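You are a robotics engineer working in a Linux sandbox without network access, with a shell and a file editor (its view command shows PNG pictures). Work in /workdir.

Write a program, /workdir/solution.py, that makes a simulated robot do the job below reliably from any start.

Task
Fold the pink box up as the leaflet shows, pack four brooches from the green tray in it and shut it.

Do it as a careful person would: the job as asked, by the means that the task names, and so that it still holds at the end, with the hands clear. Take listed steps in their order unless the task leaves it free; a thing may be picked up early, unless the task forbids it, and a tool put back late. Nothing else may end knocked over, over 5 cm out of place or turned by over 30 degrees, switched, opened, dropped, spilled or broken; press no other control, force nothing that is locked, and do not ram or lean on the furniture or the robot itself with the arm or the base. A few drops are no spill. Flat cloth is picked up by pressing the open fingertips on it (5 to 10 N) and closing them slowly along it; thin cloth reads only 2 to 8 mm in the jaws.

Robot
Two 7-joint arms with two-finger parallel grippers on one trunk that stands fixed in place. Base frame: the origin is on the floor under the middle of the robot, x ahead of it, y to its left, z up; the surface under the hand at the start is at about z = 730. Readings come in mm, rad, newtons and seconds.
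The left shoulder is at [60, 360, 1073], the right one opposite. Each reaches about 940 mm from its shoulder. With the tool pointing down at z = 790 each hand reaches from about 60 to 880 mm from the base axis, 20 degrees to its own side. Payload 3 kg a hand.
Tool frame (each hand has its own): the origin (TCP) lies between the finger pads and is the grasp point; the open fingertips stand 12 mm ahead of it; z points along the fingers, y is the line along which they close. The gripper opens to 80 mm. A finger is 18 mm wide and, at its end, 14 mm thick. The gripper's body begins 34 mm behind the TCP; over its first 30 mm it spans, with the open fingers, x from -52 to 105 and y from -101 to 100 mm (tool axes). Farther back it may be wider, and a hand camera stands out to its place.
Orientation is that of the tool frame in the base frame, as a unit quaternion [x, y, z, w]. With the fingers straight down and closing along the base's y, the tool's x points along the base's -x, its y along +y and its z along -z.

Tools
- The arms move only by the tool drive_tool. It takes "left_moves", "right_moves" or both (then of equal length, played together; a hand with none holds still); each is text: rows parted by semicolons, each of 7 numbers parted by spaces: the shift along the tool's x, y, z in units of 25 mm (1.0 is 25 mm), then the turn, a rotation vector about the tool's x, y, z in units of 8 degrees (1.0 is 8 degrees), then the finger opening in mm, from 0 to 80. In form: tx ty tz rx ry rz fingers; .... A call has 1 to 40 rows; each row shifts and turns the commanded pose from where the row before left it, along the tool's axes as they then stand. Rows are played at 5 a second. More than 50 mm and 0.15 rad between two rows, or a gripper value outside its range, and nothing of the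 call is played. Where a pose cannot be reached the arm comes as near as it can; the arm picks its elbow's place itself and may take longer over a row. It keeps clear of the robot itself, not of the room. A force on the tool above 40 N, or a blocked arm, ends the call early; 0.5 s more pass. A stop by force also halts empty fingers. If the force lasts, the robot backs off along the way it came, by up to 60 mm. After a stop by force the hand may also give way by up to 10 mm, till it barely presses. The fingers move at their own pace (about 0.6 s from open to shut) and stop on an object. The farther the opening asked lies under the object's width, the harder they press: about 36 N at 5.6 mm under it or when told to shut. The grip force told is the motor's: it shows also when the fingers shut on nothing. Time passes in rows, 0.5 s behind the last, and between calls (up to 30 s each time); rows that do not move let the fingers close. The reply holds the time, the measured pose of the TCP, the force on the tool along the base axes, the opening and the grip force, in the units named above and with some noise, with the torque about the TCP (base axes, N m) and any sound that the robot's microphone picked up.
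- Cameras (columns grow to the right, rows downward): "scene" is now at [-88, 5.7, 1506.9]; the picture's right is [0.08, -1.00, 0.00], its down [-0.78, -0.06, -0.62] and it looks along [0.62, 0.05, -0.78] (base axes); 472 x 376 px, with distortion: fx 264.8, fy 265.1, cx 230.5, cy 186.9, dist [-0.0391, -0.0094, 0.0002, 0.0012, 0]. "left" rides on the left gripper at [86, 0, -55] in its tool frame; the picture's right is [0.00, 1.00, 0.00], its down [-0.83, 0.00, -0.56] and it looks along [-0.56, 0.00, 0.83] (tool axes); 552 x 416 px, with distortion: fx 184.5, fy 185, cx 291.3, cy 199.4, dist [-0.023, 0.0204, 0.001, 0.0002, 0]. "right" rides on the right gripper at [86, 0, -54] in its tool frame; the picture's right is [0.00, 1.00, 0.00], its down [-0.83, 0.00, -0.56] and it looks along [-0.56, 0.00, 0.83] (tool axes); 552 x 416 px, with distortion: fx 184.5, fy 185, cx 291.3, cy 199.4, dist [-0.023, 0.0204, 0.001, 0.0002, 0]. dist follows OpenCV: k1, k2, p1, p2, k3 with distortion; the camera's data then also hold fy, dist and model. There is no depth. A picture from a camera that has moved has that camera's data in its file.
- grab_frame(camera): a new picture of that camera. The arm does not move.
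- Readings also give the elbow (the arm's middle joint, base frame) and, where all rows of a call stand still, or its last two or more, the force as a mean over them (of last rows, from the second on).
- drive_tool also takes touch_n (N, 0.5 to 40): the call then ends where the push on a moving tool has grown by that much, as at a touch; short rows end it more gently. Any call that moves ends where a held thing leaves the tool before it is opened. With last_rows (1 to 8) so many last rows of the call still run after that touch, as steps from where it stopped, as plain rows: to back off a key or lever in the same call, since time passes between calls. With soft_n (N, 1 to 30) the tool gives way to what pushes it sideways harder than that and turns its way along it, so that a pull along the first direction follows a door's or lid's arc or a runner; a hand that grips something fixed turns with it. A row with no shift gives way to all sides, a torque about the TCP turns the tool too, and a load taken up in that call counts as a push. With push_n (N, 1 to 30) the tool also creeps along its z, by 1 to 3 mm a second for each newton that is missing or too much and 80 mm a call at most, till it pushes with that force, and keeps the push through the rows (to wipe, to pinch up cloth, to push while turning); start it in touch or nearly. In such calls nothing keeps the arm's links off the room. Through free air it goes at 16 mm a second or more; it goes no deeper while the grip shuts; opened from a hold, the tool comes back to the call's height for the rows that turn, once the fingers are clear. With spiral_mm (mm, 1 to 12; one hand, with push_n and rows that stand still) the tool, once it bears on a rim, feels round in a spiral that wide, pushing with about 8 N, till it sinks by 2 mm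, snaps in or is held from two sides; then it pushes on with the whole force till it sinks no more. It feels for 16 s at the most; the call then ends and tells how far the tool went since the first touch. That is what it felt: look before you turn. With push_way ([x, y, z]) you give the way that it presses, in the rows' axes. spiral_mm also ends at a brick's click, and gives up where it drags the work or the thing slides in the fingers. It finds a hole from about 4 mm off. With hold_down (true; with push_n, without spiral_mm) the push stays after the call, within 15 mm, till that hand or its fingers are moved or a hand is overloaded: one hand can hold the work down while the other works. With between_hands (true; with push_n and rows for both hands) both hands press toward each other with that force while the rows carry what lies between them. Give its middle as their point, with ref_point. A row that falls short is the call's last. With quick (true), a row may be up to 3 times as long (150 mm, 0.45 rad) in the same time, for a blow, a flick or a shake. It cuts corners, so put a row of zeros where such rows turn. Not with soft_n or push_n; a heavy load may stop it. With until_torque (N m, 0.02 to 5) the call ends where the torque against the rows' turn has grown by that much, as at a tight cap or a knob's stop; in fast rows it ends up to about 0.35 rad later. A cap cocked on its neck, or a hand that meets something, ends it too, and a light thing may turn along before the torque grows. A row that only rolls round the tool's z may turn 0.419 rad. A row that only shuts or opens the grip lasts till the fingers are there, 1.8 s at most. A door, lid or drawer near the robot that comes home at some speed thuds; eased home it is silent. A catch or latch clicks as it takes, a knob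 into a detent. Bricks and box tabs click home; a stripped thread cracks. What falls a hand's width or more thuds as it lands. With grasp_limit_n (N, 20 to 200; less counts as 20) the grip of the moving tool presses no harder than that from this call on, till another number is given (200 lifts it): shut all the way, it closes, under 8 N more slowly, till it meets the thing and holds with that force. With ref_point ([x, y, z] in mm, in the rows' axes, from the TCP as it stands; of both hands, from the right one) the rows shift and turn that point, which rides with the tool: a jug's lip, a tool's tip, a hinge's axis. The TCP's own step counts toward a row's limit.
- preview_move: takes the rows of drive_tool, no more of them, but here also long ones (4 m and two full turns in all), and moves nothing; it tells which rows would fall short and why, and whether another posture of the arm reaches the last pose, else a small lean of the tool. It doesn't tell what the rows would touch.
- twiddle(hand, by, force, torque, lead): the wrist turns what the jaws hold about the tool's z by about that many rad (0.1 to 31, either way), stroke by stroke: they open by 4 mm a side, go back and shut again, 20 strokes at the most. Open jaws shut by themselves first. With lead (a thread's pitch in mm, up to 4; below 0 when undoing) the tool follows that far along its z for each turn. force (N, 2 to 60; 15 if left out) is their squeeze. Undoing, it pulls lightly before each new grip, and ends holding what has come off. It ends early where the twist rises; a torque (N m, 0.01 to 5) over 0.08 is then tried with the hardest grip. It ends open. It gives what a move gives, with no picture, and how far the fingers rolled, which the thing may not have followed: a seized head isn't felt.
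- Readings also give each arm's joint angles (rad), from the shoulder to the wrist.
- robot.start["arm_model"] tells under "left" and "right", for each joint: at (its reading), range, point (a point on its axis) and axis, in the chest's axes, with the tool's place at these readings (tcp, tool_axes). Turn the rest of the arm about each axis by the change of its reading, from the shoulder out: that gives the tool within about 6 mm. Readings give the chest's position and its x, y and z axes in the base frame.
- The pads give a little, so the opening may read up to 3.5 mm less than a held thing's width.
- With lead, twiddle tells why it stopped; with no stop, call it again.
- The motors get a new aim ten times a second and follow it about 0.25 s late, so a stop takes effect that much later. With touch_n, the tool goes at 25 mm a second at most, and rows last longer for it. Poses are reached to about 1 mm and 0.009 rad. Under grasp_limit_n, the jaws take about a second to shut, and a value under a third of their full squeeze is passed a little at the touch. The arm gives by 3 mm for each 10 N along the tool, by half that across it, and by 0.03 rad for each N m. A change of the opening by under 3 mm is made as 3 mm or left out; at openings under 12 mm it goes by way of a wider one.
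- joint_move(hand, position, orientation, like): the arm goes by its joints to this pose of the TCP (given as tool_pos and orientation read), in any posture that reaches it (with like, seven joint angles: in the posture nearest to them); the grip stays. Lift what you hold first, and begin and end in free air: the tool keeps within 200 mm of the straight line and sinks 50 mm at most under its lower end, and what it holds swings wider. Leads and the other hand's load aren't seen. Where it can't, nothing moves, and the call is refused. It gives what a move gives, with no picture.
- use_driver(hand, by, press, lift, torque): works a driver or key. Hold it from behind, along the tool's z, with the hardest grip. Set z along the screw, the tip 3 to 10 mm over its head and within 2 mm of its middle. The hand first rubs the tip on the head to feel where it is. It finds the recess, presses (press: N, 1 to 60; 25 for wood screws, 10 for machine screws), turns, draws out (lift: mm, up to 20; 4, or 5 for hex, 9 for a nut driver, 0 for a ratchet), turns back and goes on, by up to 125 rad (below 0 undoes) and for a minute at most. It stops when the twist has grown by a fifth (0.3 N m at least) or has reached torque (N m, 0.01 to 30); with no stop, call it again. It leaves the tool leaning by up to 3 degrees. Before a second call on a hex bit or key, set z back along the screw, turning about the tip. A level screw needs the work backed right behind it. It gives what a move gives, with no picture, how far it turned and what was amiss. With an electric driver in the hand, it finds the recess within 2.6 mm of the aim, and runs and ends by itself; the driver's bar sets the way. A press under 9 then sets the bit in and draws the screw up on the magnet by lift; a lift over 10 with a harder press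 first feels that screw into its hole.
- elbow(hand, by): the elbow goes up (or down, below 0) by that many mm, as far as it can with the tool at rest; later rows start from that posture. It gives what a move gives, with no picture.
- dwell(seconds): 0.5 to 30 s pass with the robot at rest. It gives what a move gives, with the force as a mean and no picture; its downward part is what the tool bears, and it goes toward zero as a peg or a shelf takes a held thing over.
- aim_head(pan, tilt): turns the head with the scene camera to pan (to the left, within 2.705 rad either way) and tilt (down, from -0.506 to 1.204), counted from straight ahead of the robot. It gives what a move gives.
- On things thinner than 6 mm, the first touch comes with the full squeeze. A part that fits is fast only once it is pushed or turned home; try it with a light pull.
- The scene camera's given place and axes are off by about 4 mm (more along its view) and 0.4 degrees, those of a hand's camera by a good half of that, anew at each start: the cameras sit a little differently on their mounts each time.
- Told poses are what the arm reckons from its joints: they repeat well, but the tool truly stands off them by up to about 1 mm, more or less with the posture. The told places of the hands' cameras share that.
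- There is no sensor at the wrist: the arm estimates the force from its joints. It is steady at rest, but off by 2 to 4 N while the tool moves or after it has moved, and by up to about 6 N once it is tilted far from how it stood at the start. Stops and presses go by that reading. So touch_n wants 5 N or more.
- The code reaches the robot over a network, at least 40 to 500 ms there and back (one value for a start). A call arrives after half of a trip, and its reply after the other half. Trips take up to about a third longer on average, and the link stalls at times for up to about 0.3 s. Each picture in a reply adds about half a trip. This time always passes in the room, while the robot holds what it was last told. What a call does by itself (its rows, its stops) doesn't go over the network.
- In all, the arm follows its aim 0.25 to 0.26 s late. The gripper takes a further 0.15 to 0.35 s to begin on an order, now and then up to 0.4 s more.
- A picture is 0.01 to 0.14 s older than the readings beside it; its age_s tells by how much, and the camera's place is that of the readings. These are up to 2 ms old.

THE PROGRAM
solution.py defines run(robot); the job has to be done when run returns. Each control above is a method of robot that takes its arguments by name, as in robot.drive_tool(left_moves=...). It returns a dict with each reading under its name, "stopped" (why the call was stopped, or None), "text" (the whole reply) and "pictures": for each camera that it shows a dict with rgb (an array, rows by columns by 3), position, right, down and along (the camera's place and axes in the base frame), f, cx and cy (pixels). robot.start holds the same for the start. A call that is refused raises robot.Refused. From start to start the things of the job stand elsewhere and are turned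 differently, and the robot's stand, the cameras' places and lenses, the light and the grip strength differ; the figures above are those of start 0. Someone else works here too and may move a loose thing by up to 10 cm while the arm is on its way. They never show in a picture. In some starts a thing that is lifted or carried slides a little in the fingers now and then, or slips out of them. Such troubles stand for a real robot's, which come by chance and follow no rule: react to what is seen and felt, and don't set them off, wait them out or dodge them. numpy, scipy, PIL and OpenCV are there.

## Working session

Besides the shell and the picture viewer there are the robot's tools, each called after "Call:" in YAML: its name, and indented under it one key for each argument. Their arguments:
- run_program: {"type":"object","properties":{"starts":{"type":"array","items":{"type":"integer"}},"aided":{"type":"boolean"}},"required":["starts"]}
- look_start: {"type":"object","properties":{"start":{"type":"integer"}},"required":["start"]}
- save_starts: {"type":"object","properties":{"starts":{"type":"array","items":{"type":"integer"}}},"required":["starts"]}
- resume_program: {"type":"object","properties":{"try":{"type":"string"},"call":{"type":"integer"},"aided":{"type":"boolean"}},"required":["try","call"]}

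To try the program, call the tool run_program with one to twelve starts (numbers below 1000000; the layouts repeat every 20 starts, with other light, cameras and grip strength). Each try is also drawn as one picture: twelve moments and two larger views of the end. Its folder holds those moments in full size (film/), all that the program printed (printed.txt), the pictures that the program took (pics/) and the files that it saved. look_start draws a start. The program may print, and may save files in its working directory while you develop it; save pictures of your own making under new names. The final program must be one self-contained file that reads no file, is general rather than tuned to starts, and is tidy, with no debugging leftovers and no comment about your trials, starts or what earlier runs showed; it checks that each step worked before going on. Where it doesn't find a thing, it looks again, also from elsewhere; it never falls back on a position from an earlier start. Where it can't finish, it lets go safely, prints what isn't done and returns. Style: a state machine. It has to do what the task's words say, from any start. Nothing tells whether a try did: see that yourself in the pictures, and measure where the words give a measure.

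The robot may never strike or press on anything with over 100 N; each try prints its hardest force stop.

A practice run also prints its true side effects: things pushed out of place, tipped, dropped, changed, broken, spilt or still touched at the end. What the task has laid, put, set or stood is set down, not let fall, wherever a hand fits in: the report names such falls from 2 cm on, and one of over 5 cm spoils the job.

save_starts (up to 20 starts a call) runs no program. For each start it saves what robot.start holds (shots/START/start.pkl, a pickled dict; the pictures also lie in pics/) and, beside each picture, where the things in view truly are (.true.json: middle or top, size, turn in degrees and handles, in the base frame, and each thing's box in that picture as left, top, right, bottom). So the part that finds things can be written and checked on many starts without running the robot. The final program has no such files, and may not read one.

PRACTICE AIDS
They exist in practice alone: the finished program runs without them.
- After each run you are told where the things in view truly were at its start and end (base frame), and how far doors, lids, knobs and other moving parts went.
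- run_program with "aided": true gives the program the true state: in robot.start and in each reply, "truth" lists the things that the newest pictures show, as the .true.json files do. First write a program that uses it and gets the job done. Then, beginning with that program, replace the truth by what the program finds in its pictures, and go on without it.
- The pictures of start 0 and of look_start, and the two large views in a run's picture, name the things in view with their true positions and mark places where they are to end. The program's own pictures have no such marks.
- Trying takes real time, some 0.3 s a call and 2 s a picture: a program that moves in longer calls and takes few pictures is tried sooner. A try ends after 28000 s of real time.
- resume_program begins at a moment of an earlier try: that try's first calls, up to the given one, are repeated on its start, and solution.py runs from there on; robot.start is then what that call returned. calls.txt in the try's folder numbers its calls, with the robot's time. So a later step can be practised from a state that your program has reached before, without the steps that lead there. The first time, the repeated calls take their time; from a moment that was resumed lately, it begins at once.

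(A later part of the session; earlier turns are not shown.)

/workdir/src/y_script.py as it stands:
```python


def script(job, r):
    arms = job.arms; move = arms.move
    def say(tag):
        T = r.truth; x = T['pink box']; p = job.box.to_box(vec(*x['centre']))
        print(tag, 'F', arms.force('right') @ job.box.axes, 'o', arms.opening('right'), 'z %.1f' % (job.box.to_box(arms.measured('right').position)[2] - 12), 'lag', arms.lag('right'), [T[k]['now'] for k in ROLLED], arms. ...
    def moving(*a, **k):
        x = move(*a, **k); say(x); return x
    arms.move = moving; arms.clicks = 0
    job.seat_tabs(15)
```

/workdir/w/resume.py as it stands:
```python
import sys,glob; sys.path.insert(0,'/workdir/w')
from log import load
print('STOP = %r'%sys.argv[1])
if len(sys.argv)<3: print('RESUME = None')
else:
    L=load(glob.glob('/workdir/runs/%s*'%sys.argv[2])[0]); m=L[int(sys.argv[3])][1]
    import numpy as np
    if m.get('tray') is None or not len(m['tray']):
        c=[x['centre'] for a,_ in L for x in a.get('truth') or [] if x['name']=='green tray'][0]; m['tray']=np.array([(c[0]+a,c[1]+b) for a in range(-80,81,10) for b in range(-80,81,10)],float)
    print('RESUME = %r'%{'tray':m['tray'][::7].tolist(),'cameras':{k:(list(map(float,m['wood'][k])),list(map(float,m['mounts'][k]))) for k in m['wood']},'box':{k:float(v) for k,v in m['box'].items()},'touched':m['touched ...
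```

```bash
cd /workdir && cat mk.sh && wc -l src/*.py && cat src/d_job.py
```

```text
#!/bin/bash
# mk.sh [final] | mk.sh dev STOP [run call]
cd /workdir
cat src/a_model.py src/b_see.py src/c_arms.py src/d_job.py > solution.py
if [ "$1" = dev ]; then cat src/y_script.py src/z_dev.py >> solution.py; python3 w/resume.py "$2" $3 $4 >> solution.py; fi
python3 -m py_compile solution.py
  143 src/a_model.py
  293 src/b_see.py
  103 src/c_arms.py
  736 src/d_job.py
   11 src/y_script.py
   64 src/z_dev.py
 1350 total
# ------------------------------------------------------------------ the job

BROOCHES = 4
HEAD_AIMS = ((0.3, 0.9), (-0.15, 0.9), (0.1, 0.9), (0.1, 1.1))
LOCKED = dict.fromkeys([*ROLLED, *map(side_name, SIDES), *(ear_name(side, -1) for side in SIDES)], 89.5)
Crease = namedtuple('Crease', 'name depth outward lifter pusher')


class Job:
    """A state machine: each state does one step, and 'assess' looks at the result and picks the next."""

    TRIES = 7

    def __init__(self, robot):
        self.robot, self.arms = robot, Arms(robot)
        over_table = (self.arms.aim['left'].position + self.arms.aim['right'].position) / 2
        self.cameras = {name: Camera(name, shot, over_table) for name, shot in robot.start['pictures'].items()}
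        self.box = self.tray = self.table_edge = self.doubted = None
        self.calibrated = False
        self.touched, self.packed = [], []
        self.tries = Counter()

    def run(self):
        state = (self.survey,)
        while state:
            self.tries[state] += state[0] != self.assess
            if self.tries[state] > self.TRIES:
                return self.give_up()
            try:
                state = state[0](*state[1:])
            except Setback as setback:
                print(f'{state[0].__name__}: {setback}')
                self.let_go()
                state = (self.survey if state[0] in (self.survey, self.calibrate, self.assess) else self.assess,)

    def let_go(self):
        """Set down what is carried, open the jaws and raise both hands."""
        arms = self.arms
        try:
            if self.holds_brooch():
                aim = arms.aim['right']
                arms.move(right=[lifted(aim, TABLE + 19 - aim.position[2])], step=4, touch_n=8, may_stop=True)
                self.release_brooch()
            for hand in HANDS.values():
                if arms.aim[hand].opening < 30 and arms.opening(hand) > 1:
                    arms.grip(hand, arms.opening(hand) + 20, may_stop=True)
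            arms.move(**{hand: [lifted(aim, max(0, TABLE + 200 - aim.position[2]))]
                         for hand, aim in arms.aim.items()}, step=15, may_stop=True)
        except Setback as setback:
            print(f'let_go: {setback}')

    def give_up(self):
        self.let_go()
        steps = (('the box is not folded up', self.box and self.locked() and self.box['back wall'] > 15),
                 (f'only {len(self.packed)} of {BROOCHES} brooches are packed', len(self.packed) >= BROOCHES),
                 ('the lid is not shut', self.box and self.shut()))
        print('Not done:', '; '.join(what for what, done in steps if not done))

    # ---- looking

    def view(self, name):
        return View(self.cameras[name], self.robot.grab_frame(camera=name)['pictures'][name])

    def survey(self):
        """Find the box, the tray and the table's edge in the head's picture; look elsewhere if that failed."""
        attempt = self.tries[self.survey,]
        if attempt > 1:
            self.arms.move(**{hand: [Pose(vec(520, side * 430, TABLE + 300), DOWN, 80)] for side, hand in HANDS.items()})
            self.arms.raise_elbow()
            pan, tilt = HEAD_AIMS[attempt % len(HEAD_AIMS)]
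            self.robot.aim_head(pan=pan, tilt=tilt)
        view = self.view('scene')
        table_edge, tray = find_table_edge(view), find_tray(view)
        guess = self.box or Box({'x': table_edge + 200, 'y': 0, 'yaw': 0})
        box = fit_box([view], search_box([view], guess, 400, range(-180, 180, 4)), {}, reaches=(4, 3, 3))
        if agreement([view], box) < 0.5 or not len(tray):
            raise Setback('the box or the tray is not in sight')
        self.table_edge, self.tray, self.box = table_edge, tray, box
        return (self.assess if self.calibrated else self.calibrate,)

    def parked(self, axes=across(-1, 20)):
        return self.box.tool((-20, -200, 160), axes)

    def make_way(self):
        self.arms.move(left=[self.box.tool((0, 300, 210), across(1, 0))])

    def overview(self):
        """Both hands' pictures of the box, the left one from above the part being worked on."""
        at_lid = self.locked() and self.box['back wall'] < 15
        above = self.box.tool((0, 160 if at_lid else 50, 210), across(1, 0))
        self.arms.move(right=[self.parked()])
        self.arms.move(left=[above] * 2)
        self.arms.raise_elbow()
        return [self.view('left'), self.view('right')]

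    def locate(self):
        """Fit the box to new pictures; where it has moved far, look again from the new place."""
        for _ in range(3):
            views = self.overview()
            box = track_box(views, self.box, self.touched)
            if misfit(views[0], box) < 1 and agreement(views, box) > 0.55:
                self.box, moved = box, np.linalg.norm(box.origin - self.box.origin)
                if moved < 40:
                    self.touched = []
                    return views
            else:
                self.box = self.box.changed({key: box[key] for key in ('x', 'y', 'yaw')})
        raise Setback('the box is not where it was')

    def seems_moved(self, hand, slack):
        """A last look before the touch, for someone may have moved the box; a place just checked again stands."""
        doubted, self.doubted = self.doubted, None
        if doubted is None or np.linalg.norm(doubted - self.box.origin) > 5:
            if misfit(self.view(hand), self.box, slack) > 1:
                self.doubted = self.box.origin
        return self.doubted is not None

    def confirm(self, hand='left'):
        if self.seems_moved(hand, 7):
            raise Setback('the box seems to have been moved')

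    def calibrate(self):
        """Learn how the hands' cameras sit, from pictures of the flat blank taken from opposite sides."""
        cameras, views = [self.cameras[hand] for hand in HANDS.values()], []
        self.make_way()
        for pose in (self.box.tool((-10, -50, 190), DOWN), self.parked()):
            self.arms.move(right=[within_reach(-1, pose)] * 3)
            views.append(self.view('right'))
        for point, axes in (((0, 70, 210), across(-1, 0)), ((-10, 70, 210), DOWN), ((0, 50, 210), across(1, 0))):
            self.arms.move(left=[self.box.tool(point, axes)] * 3)
            views.append(self.view('left'))
        box = search_box(views[-1:], self.box, 130, range(-30, 31, 3))
        box = fit_box(views, box, {}, cameras, reaches=(18, 12, 8, 5, 3, 3))
        if min(agreement([view], box) for view in views) < 0.65:
            for camera in cameras:
                camera.mount = np.zeros(6)
            raise Setback('the pictures of the blank disagree')
        self.box, self.calibrated = box, True
        return self.decide()

    # ---- deciding

    def locked(self):
        return self.box['front wall'] > 70

    def shut(self):
        return self.box['back wall'] > 80 and self.box['lid'] > 80

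    def assess(self):
        views = self.locate()
        if self.locked():
            self.box = self.box.changed(LOCKED)
        if self.locked() and self.box['lid'] < 30:
            self.packed = self.brooches_inside(views[0])
        return self.decide()

    def decide(self):
        """The first step that is not done yet."""
        box = self.box
        if self.holds_brooch():
            return self.stow_brooch, len(self.packed)
        if self.locked() and self.arms.clicks < 2 and self.tries[self.press_tabs,] < 3:
            return (self.press_tabs,)
        if box['back wall'] < 15 and not self.well_placed():
            return (self.slide_box if box[side_name(1)] > 60 else self.slide_blank,)
        if not self.locked():
            for side in SIDES:
                ears_in = max(box[ear_name(side, end)] for end in ENDS) > 20
                if box[side_name(side)] < 75 - 3 * self.tries[self.fold_side, side] and not ears_in:
                    return self.fold_side, side
            for side in SIDES:
                for end in (-1, 1):
                    if box[ear_name(side, end)] < 50:
                        return self.fold_ear, side, end
            return (self.lock_front,)
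        if box['back wall'] < 15:
            for side in SIDES:
                if box[wing_name(side)] < 82:
                    return self.fold_wing, side
            if box['flap'] < 55:
                return (self.fold_flap,)
            return (self.raise_back_wall,)
        if len(self.packed) < BROOCHES:
            return self.fetch_brooch, len(self.packed)
        if not self.shut():
            return (self.shut_lid,)
        print('The box is folded, packed and shut.')
        return None

    def expect(self, folds):
        self.touched += [name for name in folds if name not in self.touched]
        self.box = self.box.changed(folds)

    # ---- placing the box

    def work_place(self):
        """Square to the table's near edge, where both hands reach it, and clear of the tray."""
        least_x, least_y, room = (430, 90, 110) if self.locked() else (452, 160, 240)
        x = max(least_x, self.table_edge + 100)
        in_the_way = self.tray[self.tray[:, 0] < x + 160, 1]
        return self.box.changed({'x': x, 'y': max([least_y, *in_the_way + room]), 'yaw': 0})

    def well_placed(self):
        slack = 2 if self.box[side_name(1)] > 5 and not self.locked() or self.box[wing_name(1)] > 5 else 1
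        shift = np.abs(self.work_place().origin - self.box.origin)
        return shift[0] < 12 * slack and shift[1] < 20 * slack and abs(self.box['yaw']) < 4 * slack

    def way_to_work_place(self):
        """The box's places on the way there, in short steps; it moves toward the tray last."""
        goal, places = self.work_place(), [self.box]
        for target in (goal.changed({'y': max(self.box['y'], goal['y'])}), goal):
            start = places[-1]
            count = int(np.linalg.norm(target.origin - start.origin) / 12 + abs(target['yaw'] - start['yaw']) / 3)
            places += [start.changed({key: start[key] + share * (target[key] - start[key]) for key in ('x', 'y', 'yaw')})
                       for share in np.linspace(0, 1, count + 2)[1:]]
        return places

    def slide_blank(self):
        """Press on both ends of the blank and draw it to its work place."""
        arms, places = self.arms, self.way_to_work_place()

        def touch(boxes, z, deeper=(0, 0)):
            return {HANDS[end]: [box.tool((0, v, z - more), across(end, 24), (9, 0, 12)) for box in boxes]
                    for end, v, more in zip(HANDS, (190, -150), deeper)}

        arms.move(**touch(places[:1], 70))
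        self.confirm()
        arms.move(**touch(places[:1], 11), step=20)
        arms.settle('left', 'right')
        arms.move(**touch(places[:1], -1), step=3)
        deeper = [np.clip(2.5 - arms.lag(hand)[2], -3, 2) for hand in HANDS.values()]
        arms.move(**touch(places, -1, deeper), may_stop=True)
        self.box = min(places, key=lambda box: sum(np.linalg.norm(poses[0].position - arms.aim[hand].position)
                                                   for hand, poses in touch([box], 0).items()))
        arms.move(**{hand: [lifted(aim, 95)] for hand, aim in arms.aim.items()}, step=20)
        return (self.assess,)

    def slide_box(self):
        """Take the box by its locked front wall, or else by its far side, and draw it to its work place."""
        arms, places = self.arms, self.way_to_work_place()
        hand, hold, opening = ('right', hold_front, 30) if self.locked() else ('left', hold_side, 44)
        if self.locked():
            self.make_way()
        arms.one(hand, [hold(self.box, opening, 90), hold(self.box, opening, 60)])
        self.confirm(hand)
        arms.settle(hand)
        arms.one(hand, [hold(self.box, opening)], step=20)
        self.pinch_wall(hand)
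        arms.one(hand, [hold(box, 0) for box in places])
        self.box = places[-1]
        arms.grip(hand, opening)
        arms.one(hand, [hold(self.box, opening, 70)], step=20)
        return (self.assess,)

    # ---- creasing a panel

    def skim_height(self, crease):
        """Touch the card beside the hinge, to learn at what aim the fingertip just clears the table."""
        arms, at = self.arms, crease.lifter
        arms.move(left=[at(-14, 10)], step=30)
        arms.settle('left')
        arms.move(left=[at(-14, 0)], step=2)
        skim = arms.lag('left')[2] - CARD + 1
        arms.move(left=[at(-14, 8), at(crease.depth + 9, 8)], step=12)
        return skim

    def lift_edge(self, crease, skim):
        """Feel for a flat panel's free edge, and lift it on the fingertip until the fold has set."""
        arms, depth, at = self.arms, crease.depth, crease.lifter
        z = skim - arms.lag('left')[2]
        arms.move(left=[at(depth + 9, z + 2), at(depth + 7, z)], step=1.5)
        free_lag, free_force, push = arms.lag('left'), arms.force('left'), 0
        for out in np.arange(depth + 5, depth - 13, -2):
            if push < 3:
                z -= 0.6 * np.clip(z + arms.lag('left')[2] - skim, -1, 1)
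            arms.move(left=[at(out, z)], step=2)
            push = (arms.force('left') - free_force + 4.5 * (arms.lag('left') - free_lag)) @ crease.outward / 2
            if push > 7:
                break
        else:
            raise Setback(f'the edge of the {crease.name} was not felt')
        give = arms.lag('left') @ crease.outward
        hinge = out + give - depth
        arms.move(left=[at(*on_panel(hinge, depth - np.interp(angle, [0, 12, 56], [3.5, 4.5, 5]), angle, z))
                        for angle in (0, 2, *range(6, 57, 5))])
        arms.move(left=[at(*on_panel(hinge, depth + 9, 50)), at(hinge + depth + 18, 30)], step=8)
        return hinge - 1

    def crease(self, crease, holder, press, finish):
        """Fold a panel up and past its place, for it springs back, while the right hand holds the card down."""
        arms, depth, at = self.arms, crease.depth, crease.pusher
        flat = self.box[crease.name] < 18
        arms.move(left=[crease.lifter(-14, 80) if flat else at(depth + 18, 80)],
                  right=[self.parked(self.box.axes.T @ holder.axes)])
        self.confirm()
        self.touched.append(crease.name)
        skim = self.skim_height(crease) if flat else None
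        arms.move(right=[lifted(holder, height) for height in (55, 40, 25, 8)])
        arms.settle('right')
        arms.move(right=[lifted(holder, -press)], step=3)
        hinge = self.lift_edge(crease, skim) if flat else 0
        arms.move(left=[at(hinge + depth + out, z) for out, z in ((18, 24), (11, 12), (8, 4), (0, 4))], step=8)
< truncated lines 317-448 >
...          return finger(-WALL_HINGE - out, up, lean)

        arms.move(left=[hold_side(box, 44, 60)], right=[finger(-195, 120, 5), finger(-195, 70, 5)])
        self.confirm()
        self.touched += ROLLED
        arms.settle('left', 'right')
        arms.move(left=[hold_side(box, 44)], right=[finger(-190, 15, 5)], step=20)
        self.pinch_wall('left')
        arms.move(left=[hold_side(box, 0, 20)], right=[finger(-186, 4, 5)], step=5)
        arms.move(right=[raising(8)], step=3)
        arms.move(left=[hold_side(box, 0, up) for up in np.linspace(18, -1, 8)],
                  right=[raising(angle) for angle in range(9, 31, 3)])
        arms.move(right=[raising(angle) for angle in range(33, 76, 3)])
        arms.move(right=[finger(-72.5, 82, 25)], step=4)
        arms.move(right=[self.rolling(angle) for angle in range(85, -1, -5)])

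    def right_front_wall(self):
        """Push a front wall that is already curled over back upright, against the other hand's hold."""
        arms, box = self.arms, self.box

        def finger(v, z):
            return box.tool((TAB, v, z), along(-1, 25), (0, -31, 12), 62)

        arms.move(left=[hold_side(box, 44, 60)], right=[finger(-115, 120), finger(-115, 80)])
        self.confirm()
        self.touched += ROLLED
        arms.settle('left', 'right')
        arms.move(left=[hold_side(box, 44)], right=[finger(-115, 40)], step=20)
        self.pinch_wall('left')
        arms.move(right=[finger(-90, 40), finger(-73.5, 38), self.rolling(0)], step=4)

    def over_tab(self, v, z, opening):
        return self.box.tool((TAB, v, z), DOWN, opening=opening)

    def roll_inner_wall(self):
        """Swing the inner wall down and squeeze it against the front wall; its tabs slide over the base."""
        arms, jaws = self.arms, self.over_tab
        for first in (-5, -35):
            arc = [self.rolling(angle) for angle in range(first, first - 30, -5)]
            if not arms.move(right=arc, may_stop=True):
                arms.move(right=arc[-1:], step=5)
        for z in (15, 10, 8, 8, 8):
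            arms.move(right=[jaws(-68, z, 0)] * 4, step=3, may_stop=True)
            if 7 < arms.opening('right') < 10.7:
                return self.seat_tabs(z)
            arms.move(right=[jaws(-62, z, 22)] * 4 + [jaws(-62, min(z, 10), 22)], step=3, may_stop=True)
        arms.grip('right', 70, may_stop=True)
        raise Setback('the inner wall did not come upright')

    def seat_tabs(self, start):
        """Squeeze the tabs over their slots and bear on the wall's top with the palm, ever harder, till both click."""
        arms = self.arms

        def jaws(z, opening, rows=1):
            return [self.over_tab(-67.5, z, opening)] * rows

        arms.move(right=jaws(start, 12.5, 3) + jaws(6, 12.5), step=2, may_stop=True)
        for last, z in ((6, 2), (2, -2), (-2, -5), (-5, -8), (-8, -9), (-9, -9)):
            squeeze = jaws(last, 0, 3) + jaws(last, 12.5, 3) if arms.clicks < 2 else []
            arms.move(right=squeeze + jaws(z - 0.5, 12.5) + jaws(z, 12.5), step=2, may_stop=True)
            if arms.clicks >= 2 and z <= -5:
                break
        arms.move(right=jaws(8, 12.5) + jaws(10, 80, 3) + jaws(90, 80), step=15)

    def press_tabs(self):
        """The tabs have not clicked: press the wall's top with the fingertips, or squeeze it anew, by turns."""
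        arms, jaws = self.arms, self.over_tab
        opening = 0 if self.tries[self.press_tabs,] % 2 else 44
        self.make_way()
        arms.move(right=[jaws(-66, 110, opening), jaws(-66, 75, opening)])
        self.confirm('right')
        self.touched += ROLLED
        arms.settle('right')
        if opening:
            arms.move(right=[jaws(-60, 60, opening), jaws(-60, 12, opening), jaws(-68, 12, 0)], step=10)
            self.pinch_wall('right')
            self.seat_tabs(12)
        else:
            arms.move(right=[jaws(-66, 58, 0)], step=20)
            for z in (42, 38):
                if arms.clicks < 2:
                    arms.move(right=[jaws(-66, z, 0)], step=2, may_stop=True)
            arms.move(right=[jaws(-66, z, 0) for z in (58, 110)], step=15)
        return (self.assess,)

    def raise_back_wall(self):
        """Tip the box by its front wall, slip a finger under the lid and swing lid and back wall up."""
        arms, box = self.arms, self.box

        def hold(tip, opening, up=0):
            return hold_front(box, opening, up, tip)

        def finger(v, z):
            return box.tool((100, v, z), across(1, 30), (-9, 0, 12), 80)

        def swing(angle):
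            return finger(*vec(WALL_HINGE, 1.5) + np.interp(angle, [12, 60, 80], [168, 158, 150]) * way(angle))

        arms.move(left=[finger(285, 100)], right=[hold(0, 30, 90), hold(0, 30, 60)])
        self.confirm()
        self.touched += ['back wall', 'lid']
        arms.settle('left', 'right')
        arms.move(left=[finger(285, 35)], right=[hold(0, 30)], step=20)
        self.pinch_wall('right')
        arms.move(right=[hold(tip, 0) for tip in range(2, 16, 2)])
        arms.move(left=[finger(236, 35)], step=15)
        arms.move(right=[hold(tip, 0) for tip in range(12, -1, -2)])
        arms.move(left=[swing(angle) for angle in range(16, 73, 4)])
        arms.move(left=[finger(v, z) for v, z in ((100, 120), (92, 90), (84, 65), (78, 60), (70, 58))], step=8)
        arms.move(left=[finger(100, 90), finger(160, 120), finger(230, 130), finger(250, 220)], step=15)
        arms.move(right=[hold(0, 30)] * 3 + [hold(0, 30, 70)], step=20)
        self.expect({'back wall': 36, 'lid': 0})
        return (self.assess,)

    # ---- packing

    def is_inside(self, place):
        u, v, _ = self.box.to_box(place)
        return abs(u) < SIDE_HINGE and abs(v) < WALL_HINGE

    def brooches_inside(self, view):
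        return [self.box.to_box(place)[:2] for place in find_brooches(view, self.box.origin, 110)
                if self.is_inside(place)]

    def holds_brooch(self):
        return self.arms.aim['right'].opening < 10 and 17 < self.arms.opening('right') < 42

    def loose_brooches(self, view, around, reach):
        return [place for place in find_brooches(view, around, reach)
                if not self.is_inside(place) and place[0] > self.table_edge]

    def search_brooches(self):
        """Look down on the tray, and failing that round about it, for brooches that are not in the box."""
        tray = vec(*self.tray.mean(0), TABLE)
        for over in (tray, (tray + self.box.origin) / 2, self.box.origin, tray - vec(0, 120, 0)):
            self.arms.move(right=[fingers_down(over, 190, 48)])
            for name, reach in (('right', 220), ('scene', 300)):
                places = self.loose_brooches(self.view(name), over, reach)
                if places:
                    return places
        raise Setback('no loose brooch is in sight')

    def finger_room(self, place, yaw, places):
        """How far the open fingers stay from the other brooches and from the box."""
        room = [12]
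        for finger in (place + turn_about((0, 0, 1), yaw) @ vec(0, 31 * side, 0) for side in SIDES):
            room += [np.linalg.norm(other - finger) - BROOCH_RADIUS - 10 for other in places if other is not place]
            room.append(max(np.abs(self.box.to_box(finger)[:2]) - (SIDE_HINGE, WALL_HINGE)) - 22)
        return min(room)

    def fetch_brooch(self, number):
        """Take the brooch with the most room round it, after a close look on the way."""
        arms, yaws = self.arms, (0, 30, -30, 60, 90, -60)
        self.make_way()
        places = self.search_brooches()
        place = max(places, key=lambda place: max(self.finger_room(place, yaw, places) for yaw in yaws))
        for _ in range(4):
            arms.move(right=[fingers_down(place + vec(25, 0, 0), 70, 48)])
            aimed, places = place, self.loose_brooches(self.view('right'), place, 130)
            if not places:
                break
            place = places[0]
            if np.linalg.norm(place - aimed) < 12:
                return self.grasp_brooch(place, max(yaws, key=lambda yaw: self.finger_room(place, yaw, places)), number)
        raise Setback('the brooch is not where it was')

    def grasp_brooch(self, place, yaw, number):
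        arms = self.arms
        arms.settle('right')
        arms.move(right=[fingers_down(place, 62, 48, yaw), fingers_down(place, 36, 48, yaw)], step=20)
        arms.move(right=[fingers_down(place, 11, 48, yaw)], step=6)
        if arms.lag('right')[2] > 4:
            raise Setback('a finger has come down on something')
        arms.grip('right', 0)
        arms.move(right=[fingers_down(place, 42, 0, yaw)], step=12)
        if not self.holds_brooch():
            raise Setback('the brooch is not between the jaws')
        return self.stow_brooch, number

    def free_place(self):
        """A place in the box, and the tool's axes there, with room for a brooch and both fingers."""
        sideways = [(0, 33), (0, -22)] + [(u, v) for u in (0, -24, 24) for v in range(-28, 34, 10)]
        lengthways = [(u, v) for v in (5, -8) for u in (44, -44, 22, -22)]
        places = [(vec(*at), across(-1, 0)) for at in sideways[:2]] + [(vec(*at), DOWN) for at in lengthways]
        places += [(vec(*at), across(-1, 0)) for at in sideways[2:]]

        def room(place):
            at, finger = place[0], 30 * place[1][:2, 1]
            return min([2] + [np.linalg.norm(other - spot) - BROOCH_RADIUS - size for other in self.packed
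                              for spot, size in ((at, BROOCH_RADIUS), (at + finger, 10), (at - finger, 10))])

        return max(places, key=room)

    def stow_brooch(self, number):
        """Carry the brooch low up to the box, lift it over the front wall and set it down inside."""
        arms, (at, axes) = self.arms, self.free_place()

        def carry(*waypoints, step=30):
            arms.move(right=[self.box.tool(point, axes) for point in waypoints], step=step)
            if not self.holds_brooch():
                raise Setback('the brooch has slipped out')

        self.make_way()
        if self.box.to_box(arms.aim['right'].position)[1] < -140:
            carry((20, -125, 42), (20, -115, 76), (*at, 76))
        else:
            arms.move(right=[lifted(arms.aim['right'], 34)], step=15)
            carry((*at, 76))
        if self.seems_moved('right', 12):
            return (self.assess,)
        arms.settle('right')
        carry((*at, 30), step=15)
        arms.move(right=[self.box.tool((*at, 9.5), axes)], step=4, touch_n=8, may_stop=True)
        self.release_brooch()
        arms.move(right=[lifted(arms.aim['right'], 70)], step=20)
        return (self.assess,)

    def release_brooch(self):
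        """Open wider than the brooch's back, which is broader than the blossom that the jaws hold."""
        self.arms.grip('right', max(2 * BROOCH_RADIUS, self.arms.opening('right')) + 10, may_stop=True)

    # ---- shutting

    def shut_lid(self):
        """The left hand swings the lid over; the right one steadies the box, then tucks the flap in."""
        arms, box = self.arms, self.box
        foot = vec(WALL_HINGE, 1.5)
        hinge = foot + WALL_HEIGHT * way(89)

        def swing(angle, radius):
            return box.tool((0, *foot + radius * way(angle)), along(1, 40), (0, -54, 12), 80)

        def push(angle):
            clear = 1.5 + max(0, 14 * way(140 - angle)[1])
            point = hinge + np.interp(angle, [95, 110, 135], [108, 98, 78]) * way(angle) + clear * way(angle - 90)
            return box.tool((6, *point), along(1, 40), (0, -40, 12), 80)

        def straddle(angle):
            back = foot + 40 * way(89) + 1.5 * way(-1)
            depth = 1.5 + (hinge - back) @ way(angle - 90)
            return box.tool((6, *back), along(1, 180 - angle + np.degrees(np.arcsin(depth / 80))), (0, 40, 12), 80)

        def steady(z, v=-68):
            return box.tool((0, v, z), across(-1, 40), (9, -47, 12), 80)

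        def finger(v, z):
            return box.tool((-8, v, z), across(-1, 30), (-9, -47, 12), 80)

        def tuck(angle, fold, radius=24):
            return finger(*hinge + LID_LENGTH * way(angle) + radius * way(angle + fold) + 1.5 * way(angle + fold - 90))

        lead = box['back wall'] + box['lid'] * 0.7 - 9
        arms.move(left=[box.tool((0, 330, 210), along(1, 40), opening=80), swing(lead + 5, 215)],
                  right=[steady(140), steady(75)])
        self.confirm('right')
        self.touched += ['back wall', 'lid']
        arms.settle('left', 'right')
        arms.move(left=[swing(lead, 168)], right=[steady(58)], step=15)
        arms.move(right=[steady(45)], step=3)
        arms.move(left=[swing(angle, np.interp(angle, [27, 60, 80], [168, 162, 160]))
                        for angle in np.arange(88, min(lead, 84), -4)[::-1]])
        arms.move(left=[push(angle) for angle in range(95, 136, 5)], step=10)
        arms.move(left=[straddle(angle) for angle in (140, 144, 148, 150)], step=4)
        arms.move(right=[steady(56), steady(66, -95), finger(-95, 100)], step=10)
        arms.move(left=[straddle(154)], right=[tuck(152, 60)], step=5)
        arms.move(right=[tuck(152, fold) for fold in range(67, 113, 5)], step=3)
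        closing = range(154, 169, 2)
        arms.move(left=[straddle(angle + 2) for angle in closing],
                  right=[tuck(angle, 113, np.interp(angle, [152, 168], [26, 17])) for angle in closing])
        arms.move(right=[finger(-80, 70), finger(-140, 100)], step=8)
        arms.move(left=[straddle(angle) for angle in range(172, 186, 2)], step=2)
        end = arms.aim['left']
        arms.move(left=[end._replace(position=end.position + box.axes @ shift)
                        for shift in (vec(0, 2, 4), vec(0, 4, 8), vec(0, 20, 70))], step=10)
        self.expect({'back wall': 90, 'lid': 92})
        self.box = self.box.changed({'flap': 88})
        return (self.assess,)


def hold_front(box, opening, up=0, tip=0):
    """The right hand's pose astride the locked front wall, with the box tipped up about that wall's foot."""
    turned = turn_about((1, 0, 0), tip)
    return box.tool(vec(0, -73, 0) + turned @ vec(0, 5, 34 + up), turned @ DOWN, (0, 0, 0), opening)


def hold_side(box, opening, up=0):
    """The left hand's pose astride the far side wall, leaning away from the other hand."""
    return box.tool((85, 42, 34 + up), turn_about((0, 1, 0), 6) @ across(1, 28), (0, 0, 0), opening)


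def fingers_down(place, height, opening, yaw=0):
    """The pose with the fingertips this high over a place on the table."""
    return Pose(place + vec(0, 0, height + 12), turn_about((0, 0, 1), yaw) @ DOWN, opening)


def on_panel(hinge, radius, angle, up=0):
    """Outward and upward place of a point on the underside of a panel that stands at this angle."""
    cos, sin = way(angle)
    return hinge + radius * cos + sin, 1.5 + radius * sin - 1.5 * cos + up


def run(robot):
    Job(robot).run()
```

```bash
cd /workdir && sed -n 312,452p src/d_job.py
```

```text
        return Crease(name, depth, box.axes[:, 0] * side, finger(lift_at), finger(push_at))

    def fold_side(self, side):
        crease = self.sideways(side_name(side), side, SIDE_HINGE, SIDE_HEIGHT, 25, 55)
        holder = self.box.tool((-28 * side, -55, CARD), along(-1, 22), (0, -14, 12))

        def finish(hinge):
            arc = [crease.pusher(*on_panel(hinge, np.interp(angle, [90, 140], [37, 42]), angle))
                   for angle in range(80, 166, 5)]
            self.arms.move(left=arc + arc[-2:-7:-1] + arc[-5:] + arc[-1:] * 3)
            self.arms.move(left=[*arc[-3::-2], crease.pusher(hinge + 25, 45), crease.pusher(hinge + 25, 90)], step=12)

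        self.crease(crease, holder, 12, finish)
        self.expect({crease.name: 79, **{ear_name(side, end): -10 for end in ENDS}})
        return (self.assess,)

    def lid_holder(self, side=1):
        return self.box.tool((-12 * side, 150, CARD), across(-1, 24), (8, 0, 12))

    def fold_wing(self, side):
        crease = self.sideways(wing_name(side), side, WING_HINGE, WING_DEPTH, 216, 216)
        depth, z = WING_DEPTH, 0.66 * WING_DEPTH

        def finish(hinge):
            for step, points in ((5, [(0, z), (-depth / 2, z), (-depth - 3, z - 3)]),
                                 (3, [(-depth - 3, 6)]),
                                 (10, [(-depth - 3, z), (-depth / 2, depth), (0, depth + 12), (0, 90)])):
                self.arms.move(left=[crease.pusher(hinge + out, up) for out, up in points], step=step)

        self.crease(crease, self.lid_holder(side), 10.5, finish)
        self.expect({crease.name: 90})
        return (self.assess,)

    def fold_flap(self):
        """The flap is left a little open, so that it will bear on the front wall and keep the lid shut."""
        box, z = self.box, 0.66 * FLAP_DEPTH

        def lifter(out, z):
            return box.tool((40, FLAP_HINGE + out, z), DOWN, (0, -14, 12))

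        def pusher(out, z):
            return box.tool((40, FLAP_HINGE + out, z), across(1, np.interp(out, [-30, 0], [24, 0])), (-9, 0, 12))

        def finish(hinge):
            self.arms.move(left=[pusher(hinge - 26.9, z)], step=3)
            self.arms.move(left=[pusher(hinge + FLAP_DEPTH, z), pusher(hinge + FLAP_DEPTH, 90)], step=10)

        self.crease(Crease('flap', FLAP_DEPTH, box.axes[:, 1], lifter, pusher), self.lid_holder(), 10.5, finish)
        self.expect({'flap': 70})
        return (self.assess,)

    # ---- ears and front wall

    def pinch_wall(self, hand):
        if not 0.3 < self.arms.grip(hand, 0) < 12:
            raise Setback('the wall is not between the jaws')

    def fold_ear(self, side, end):
        """One hand holds the side wall; the other sweeps the ear inward, its free finger outside the wall."""
        arms, box, sweeper, holder = self.arms, self.box, HANDS[end], HANDS[-end]

        def hold(z, opening):
            return box.tool((side * SIDE_HINGE, -end * 38, z), across(-end, 20), (0, 0, 0), opening)

        def finger(u, v, z, opening):
            return box.tool((side * u, end * v, z), across(end, 20), (0, -side * end * (opening / 2 + 7), 12), opening)

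        def sweep(angle, z=16):
            inward, outward = 40 * way(angle)[::-1]
            return finger(SIDE_HINGE - inward, EAR_HINGE + outward, z, np.interp(angle, [-20, 20, 90], [14, 20, 56]))

        above = {sweeper: sweep(-80, 90), holder: hold(95, 44)}
        arms.move(left=[above['left']], may_stop=True)
        arms.move(right=[above['right']])
        self.confirm()
        self.touched.append(ear_name(side, end))
        arms.settle('left', 'right')
        arms.move(**{sweeper: [sweep(-80)], holder: [hold(34, 44)]}, step=20)
        self.pinch_wall(holder)
        arms.one(sweeper, [sweep(angle) for angle in range(-70, 131, 10)])
        gap, rest = (6, 90) if end == 1 else (15, 82)  # the front ears are to bear on the front wall
        arms.one(sweeper, [finger(76 - gap, 42, 16, gap)] * 3, step=5)
        arms.one(sweeper, [sweep(130)] * 3, step=20)
        arms.one(sweeper, [*map(sweep, (120, 105, 90, 75, 60)), sweep(60, 90)], step=20)
        arms.one(holder, [hold(34, 44)] * 3 + [hold(95, 44)], step=15)
        self.expect({ear_name(side, end): rest})
        return (self.assess,)

    def lock_front(self):
        """Raise the front wall against the ears, roll the inner wall over them and press its tabs home."""
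        self.arms.clicks = 0
        if self.box['wall top'] + self.box['inner wall'] < 80:
            self.raise_front_wall()
        else:
            self.right_front_wall()
        box = self.box
        self.arms.move(left=[hold_side(box, 44)] * 3
                       + [hold_side(box, 44, 56), box.tool((82, 150, 120), across(1, 22), opening=44)], step=25)
        self.roll_inner_wall()
        self.expect({name: angle for name, angle in LOCKED.items() if 'ear' not in name})
        return (self.assess,)

    def rolling(self, angle):
        """One finger lays the inner wall over to this slope, while the other backs the front wall."""
        lean, normal = np.interp(angle, [-60, -10, 90], [0, 22, 25]), way(angle + 90)
        hinge = vec(-WALL_HINGE, 50.5) + 7 * way(np.clip(angle, 0, 90))
        pad = (hinge + np.interp(angle, [-60, -15], [44.5, 33]) * way(angle)
               + normal * (1.5 + 7 * abs(way(lean) @ normal)) - 7 * way(lean))
        opening = np.clip((pad[0] + 73.5) / way(lean)[0], 40 if angle > 10 else 0, 80) if angle < 70 else 20
        return self.box.tool((TAB, *pad), along(-1, lean), (0, opening / 2, 12), opening)

    def raise_front_wall(self):
        """Tip the box by its far side, slip a finger under the front wall and swing that up."""
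        arms, box = self.arms, self.box

        def finger(v, z, lean):
            return box.tool((TAB, v, z), along(-1, lean), (0, 14, 12))

        def raising(angle):
            lean = np.interp(angle, [8, 14, 22, 30], [5, 13, 20, 25])
            out, up = 104 * way(angle) - 10.5 * way(90 - lean)
            return finger(-WALL_HINGE - out, up, lean)

        arms.move(left=[hold_side(box, 44, 60)], right=[finger(-195, 120, 5), finger(-195, 70, 5)])
        self.confirm()
        self.touched += ROLLED
        arms.settle('left', 'right')
        arms.move(left=[hold_side(box, 44)], right=[finger(-190, 15, 5)], step=20)
        self.pinch_wall('left')
        arms.move(left=[hold_side(box, 0, 20)], right=[finger(-186, 4, 5)], step=5)
        arms.move(right=[raising(8)], step=3)
        arms.move(left=[hold_side(box, 0, up) for up in np.linspace(18, -1, 8)],
                  right=[raising(angle) for angle in range(9, 31, 3)])
        arms.move(right=[raising(angle) for angle in range(33, 76, 3)])
        arms.move(right=[finger(-72.5, 82, 25)], step=4)
        arms.move(right=[self.rolling(angle) for angle in range(85, -1, -5)])

    def right_front_wall(self):
        """Push a front wall that is already curled over back upright, against the other hand's hold."""
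        arms, box = self.arms, self.box
```

```bash
cd /workdir && cat src/a_model.py src/c_arms.py; cat src/y_script.py src/z_dev.py
```

```text
"""Fold the pink box, pack four brooches from the green tray in it and shut it.

Lengths are in mm and angles in degrees.  The box frame lies on the table under
the middle of the box's base: v points toward the lid and u to the far side.
"""
from collections import Counter, namedtuple

import cv2
import numpy as np
from scipy.spatial.transform import Rotation

TABLE = 730.0
DOWN = np.diag([-1.0, 1.0, -1.0])
Pose = namedtuple('Pose', 'position axes opening')


class Setback(Exception):
    """A step did not go as planned: let go, look again and decide anew."""


def vec(*values):
    return np.array(values, float)


def way(angle):
    return vec(np.cos(np.radians(angle)), np.sin(np.radians(angle)))


def turn_about(axis, angle):
    return cv2.Rodrigues(np.radians(angle) * np.asarray(axis, float))[0]


def along(end, lean):
    """Tool axes with the jaws closing along v, the wrist leaning to that end of the box."""
    return turn_about((1, 0, 0), -end * lean) @ DOWN


def across(end, lean):
    """Tool axes with the jaws closing along u, wrist and camera toward that end of the box."""
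    return turn_about((1, 0, 0), -end * lean) @ turn_about((0, 0, 1), -90 * end) @ DOWN


# ------------------------------------------------------------------ the box

CARD = 3.0
SIDE_HINGE, SIDE_HEIGHT = 81.5, 48.2
EAR_HINGE = 68.0
WALL_HINGE, WALL_HEIGHT = 71.5, 49.0
TAB = 42.0
LID_LENGTH = 133.5
WING_HINGE, WING_DEPTH = 76.7, 39.0
FLAP_HINGE, FLAP_DEPTH = 254.0, 39.5
SIDES = {1: 'far', -1: 'near'}
ENDS = {1: 'back', -1: 'front'}
ROLLED = ('front wall', 'wall top', 'inner wall')
Panel = namedtuple('Panel', 'parent hinge outward rim')


def side_name(side):
    return f'{SIDES[side]} side'


def wing_name(side):
    return f'{SIDES[side]} wing'


def ear_name(side, end):
    return f'{SIDES[side]} {ENDS[end]} ear'


def lay_out_blank():
    """The panels of the flat blank, each with its hinge and points round its rim."""
    panels = {}

    def add(name, parent, hinge, outward, corners):
        corners = np.array(corners, float)
        rim = [np.linspace(a, b, max(1, round(np.linalg.norm(b - a) / 6)), endpoint=False)
               for a, b in zip(corners, np.roll(corners, -1, 0))]
        panels[name] = Panel(parent, vec(*hinge, CARD / 2), vec(*outward, 0), np.vstack(rim))

    def add_strip(name, parent, v0, v1, u0, u1):
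        add(name, parent, (0, v0), (0, np.sign(v1 - v0)), [(-u0, v0), (u0, v0), (u1, v1), (-u1, v1)])

    add_strip('base', None, -WALL_HINGE, WALL_HINGE, SIDE_HINGE, SIDE_HINGE)
    add_strip('front wall', 'base', -WALL_HINGE, -120.5, 80.5, 80.5)
    add_strip('wall top', 'front wall', -120.5, -127.5, 78, 78)
    tabbed = [(78, -127.5), (75.5, -173), (62, -173), (60, -176), (28, -176), (26, -173)]
    add('inner wall', 'wall top', (0, -127.5), (0, -1), tabbed + [(-u, v) for u, v in tabbed[::-1]])
    add_strip('back wall', 'base', WALL_HINGE, 120.5, 80.5, 80.5)
    add_strip('lid', 'back wall', 120.5, FLAP_HINGE, WING_HINGE, WING_HINGE)
    add_strip('flap', 'lid', FLAP_HINGE, FLAP_HINGE + FLAP_DEPTH, 71, 60.5)
    for side in SIDES:
        wall = [(81.5, -68), (129.7, -68), (129.7, 68), (81.5, 68)]
        wing = [(76.7, 126.5), (86, 129.5), (100, 143), (109, 157), (116, 173.5), (116, 231), (76.7, 247)]
        ear = [(83.5, 68), (127.8, 68), (127.8, 106), (118, 126.5), (83.5, 126.5)]
        add(side_name(side), 'base', (side * SIDE_HINGE, 0), (side, 0), wall * vec(side, 1))
        add(wing_name(side), 'lid', (side * WING_HINGE, 0), (side, 0), wing * vec(side, 1))
        for end in ENDS:
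            add(ear_name(side, end), side_name(side), (0, end * EAR_HINGE), (0, end), ear * vec(side, end))
    return panels


PANELS = lay_out_blank()


class Box:
    """Where the box lies ('x', 'y', 'yaw') and how far each of its panels is folded."""

    def __init__(self, state):
        self.state = {**dict.fromkeys(PANELS, 0.0), **state}
        self.origin = vec(self['x'], self['y'], TABLE)
        self.axes = turn_about((0, 0, 1), self['yaw'])

    def __getitem__(self, key):
        return self.state[key]

    def changed(self, changes):
        return Box({**self.state, **changes})

    def to_base(self, point):
        return self.origin + self.axes @ np.asarray(point, float)

    def to_box(self, point):
        return (point - self.origin) @ self.axes

    def tool(self, point, axes, spot=(0, 0, 12), opening=0):
        """The pose that brings a spot of the tool to a point, with these axes (box frame)."""
        axes = self.axes @ axes
        return Pose(self.to_base(point) - axes @ vec(*spot), axes, opening)

    def faces(self, eye):
        """The rim of each panel's face that is turned to the eye, in the base frame."""
        frames, faces = {None: (self.axes, self.origin)}, []
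        for name, panel in PANELS.items():
            axes, origin = frames[panel.parent]
            fold = turn_about((panel.outward[1], -panel.outward[0], 0), self[name])
            axes, origin = axes @ fold, origin + axes @ (panel.hinge - fold @ panel.hinge)
            frames[name] = axes, origin
            depth = CARD if (eye - origin) @ axes[:, 2] > CARD / 2 else 0
            faces.append(panel.rim @ axes[:, :2].T + origin + depth * axes[:, 2])
        return faces


# ------------------------------------------------------------------- motion

HANDS = {1: 'left', -1: 'right'}


def lifted(pose, by):
    return pose._replace(position=pose.position + vec(0, 0, by))


def within_reach(side, pose):
    """The pose, drawn toward that hand's shoulder as far as need be."""
    out = vec(*pose.position[:2] - (60, 360 * side), 0)
    return pose._replace(position=pose.position - out * max(0, 1 - 750 / np.linalg.norm(out)))


class Arms:
    """Drives the hands through waypoints and remembers where each was last sent."""

    def __init__(self, robot):
        self.robot, self.reply, self.clicks = robot, robot.start, 0
        self.aim = {hand: self.measured(hand) for hand in HANDS.values()}

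    def measured(self, hand):
        return Pose(vec(*self.reply[f'{hand}_tool_pos']),
                    Rotation.from_quat(self.reply[f'{hand}_orientation']).as_matrix(),
                    float(np.clip(self.reply[f'{hand}_opening'], 0, 80)))

    def opening(self, hand):
        return self.measured(hand).opening

    def force(self, hand):
        return vec(*self.reply[f'{hand}_contact_force'])

    def lag(self, hand):
        """How far the hand stands off its aim: the arm gives way under load."""
        return self.measured(hand).position - self.aim[hand].position

    def settle(self, *hands):
        """Count further moves of these hands from where they stand."""
        for hand in hands:
            self.aim[hand] = self.measured(hand)._replace(opening=self.aim[hand].opening)

    def path(self, hand, waypoints, step, turn):
        last, poses, first = self.aim[hand], [], waypoints[0]
        if last.axes[:, 0] @ first.axes[:, 0] < -0.5:  # a half turn goes through the middle of the wrist's range
            waypoints = [Pose((last.position + first.position) / 2, DOWN, first.opening), *waypoints]
        for goal in waypoints:
            shift, twist = goal.position - last.position, Rotation.from_matrix(last.axes.T @ goal.axes).as_rotvec()
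            count = max(1, int(np.ceil(max(np.linalg.norm(shift) / step,
                                           np.degrees(np.linalg.norm(twist)) / turn) - 1e-6)))
            poses += [Pose(last.position + shift * share, last.axes @ Rotation.from_rotvec(twist * share).as_matrix(),
                           goal.opening) for share in np.arange(1, count + 1) / count]
            last = goal
        return poses

    def rows(self, hand, poses):
        rows = []
        for last, pose in zip([self.aim[hand], *poses], poses):
            twist = np.degrees(Rotation.from_matrix(last.axes.T @ pose.axes).as_rotvec())
            row = [*(pose.position - last.position) @ last.axes / 25, *twist / 8, pose.opening]
            rows.append(' '.join(f'{number:.5f}' for number in row))
        return '; '.join(rows)

    def move(self, left=(), right=(), step=45, turn=8, may_stop=False, **options):
        """Play the waypoints of both hands together; tell whether they ran to their end."""
        paths = {hand: self.path(hand, waypoints, step, turn)
                 for hand, waypoints in (('left', left), ('right', right)) if waypoints}
        length = max(map(len, paths.values()))
        for first in range(0, length, 40):
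            parts = {hand: (path + path[-1:] * length)[first:min(first + 40, length)] for hand, path in paths.items()}
            try:
                self.reply = self.robot.drive_tool(
                    **{f'{hand}_moves': self.rows(hand, part) for hand, part in parts.items()}, **options)
            except self.robot.Refused as refusal:
                raise Setback(f'a move was refused ({refusal})') from None
            self.clicks += str(self.reply.get('heard')).count('click')
            self.aim.update({hand: part[-1] for hand, part in parts.items()})
            short = [hand for hand in parts
                     if np.linalg.norm(self.lag(hand)) > 5 + 0.8 * np.linalg.norm(self.force(hand))]
            if self.reply['stopped'] or short:
                self.settle(*(HANDS.values() if self.reply['stopped'] and not may_stop else parts))
                if may_stop:
                    return False
                raise Setback(self.reply['stopped'] or f'the {short[0]} hand fell short')
        return True

    def raise_elbow(self):
        """Work near the left shoulder lets that elbow drift inward, in front of the head."""
        if self.reply['left_elbow'][1] < 280:
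            try:
                self.reply = self.robot.elbow(hand='left', by=400)
            except self.robot.Refused as refusal:
                print(f'the elbow stays where it is ({refusal})')

    def one(self, hand, waypoints, **options):
        return self.move(**{hand: waypoints}, **options)

    def grip(self, hand, opening, **options):
        """Set the jaws where the hand stands and tell how wide they ended."""
        self.one(hand, [self.aim[hand]._replace(opening=opening)] * 3, **options)
        return self.opening(hand)




def script(job, r):
    arms = job.arms; move = arms.move
    def say(tag):
        T = r.truth; x = T['pink box']; p = job.box.to_box(vec(*x['centre']))
        print(tag, 'F', arms.force('right') @ job.box.axes, 'o', arms.opening('right'), 'z %.1f' % (job.box.to_box(arms.measured('right').position)[2] - 12), 'lag', arms.lag('right'), [T[k]['now'] for k in ROLLED], arms.clicks, (arms.reply['stopped'] or '')[30:60])
    def moving(*a, **k):
        x = move(*a, **k); say(x); return x
    arms.move = moving; arms.clicks = 0
    job.seat_tabs(15)


# ---- development wrapper
import pickle
np.set_printoptions(precision=1, suppress=True, linewidth=220)
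TRUE = {'far side': 'right side', 'near side': 'left side', 'far front ear': 'right front ear', 'far back ear': 'right back ear',
        'near front ear': 'left front ear', 'near back ear': 'left back ear', 'far wing': 'right lid wing', 'near wing': 'left lid wing',
        'flap': 'lid flap'}
short = lambda k: ''.join(w[0] for w in k.split()) if ' ' in k else k


class Logged:
    def __init__(s, r): s.r, s.start, s.Refused, s.n, s.truth, s.job = r, r.start, r.Refused, 0, {}, None; s.note(r.start)
    def note(s, reply):
        for x in reply.get('truth') or []: s.truth[x['name'].replace('pink box ', '')] = x
        s.t = reply.get('t', getattr(s, 't', 0))
    def __getattr__(s, name):
        def call(**kw):
            reply = getattr(s.r, name)(**kw); s.n += 1; s.note(reply)
            with open('log.pkl', 'ab') as f:
                pickle.dump(({k: v for k, v in reply.items() if k != 'pictures'},
                             {'call': name, 'n': s.n, 'aim': {h: tuple(p) for h, p in s.job.arms.aim.items()}, 'box': s.job.box and s.job.box.state,
                              'touched': list(s.job.touched), 'edge': s.job.table_edge, 'tray': s.job.tray, 'packed': s.job.packed, 'mounts': {k: c.mount for k, c in s.job.cameras.items()},
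                              'wood': {k: c.wood for k, c in s.job.cameras.items()}}), f)
            return reply
        return call


def run(robot):
    r = Logged(robot)
    if RESUME: robot.start['pictures'] = {}
    job = r.job = Job(r)
    if RESUME:
        for k, (wood, mount) in RESUME['cameras'].items():
            c = job.cameras[k] = Camera.__new__(Camera); c.name, c.wood, c.mount = k, vec(*wood), vec(*mount)
        job.box = Box(RESUME['box']); job.calibrated = True; job.touched = RESUME['touched']; job.packed = []; job.arms.clicks = 2 * job.locked()
        job.table_edge = RESUME['edge']; job.tray = np.array(RESUME['tray'])
        first = [job.survey]
        job.survey = lambda: (setattr(job, 'survey', first[0]), (job.assess,))[1]
    def report(tag):
        b, T = job.box, r.truth; x = T.get('pink box'); s = '[%d t%.0f] %s' % (r.n, r.t, tag)
        if x: s += ' true %.0f %.0f y%.0f err %.1f %.1f %.1f |' % (*x['centre'][:2], x['yaw'], b['x'] - x['centre'][0], b['y'] - x['centre'][1], b['yaw'] - x['yaw'])
        else: s += ' at %.0f %.0f y%.1f |' % (b['x'], b['y'], b['yaw'])
        for k in PANELS:
            t = T.get(TRUE.get(k, k), {}).get('now', 0)
            if abs(t) > 1 or abs(b[k]) > 1: s += ' %s %.0f/%.0f' % (short(k), b[k], t)
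        print(s, file=open('dev.txt', 'a'))
    seen = []; overview = job.overview
    def overviewing():
        seen[:] = overview(); return list(seen)
    job.overview = overviewing
    decide = job.decide; let_go = job.let_go
    job.let_go = lambda: (print('[%d] let_go' % r.n, file=open('dev.txt', 'a')), print('  at call', r.n), let_go())
    def deciding():
        state = decide()
        report('%s m%.1f a%.2f' % (state and ' '.join([state[0].__name__, *map(str, state[1:])]), misfit(seen[0], job.box) if seen else -1, agreement(seen, job.box) if seen else -1))
        if job.packed: print('    packed', np.round(job.packed).tolist(), file=open('dev.txt', 'a'))
        if state and STOP and state[0].__name__ == STOP: return None
        return state
    job.decide = deciding
    try: script(job, r) if STOP == 'script' else job.run()
    except SystemExit: pass
    print({k: c.mount for k, c in job.cameras.items()}, job.table_edge, file=open('dev.txt', 'a'))
    print(' '.join('%s%s*%d' % (k[0].__name__, ''.join(map(str, k[1:])), n) for k, n in job.tries.items() if n > 1))
```

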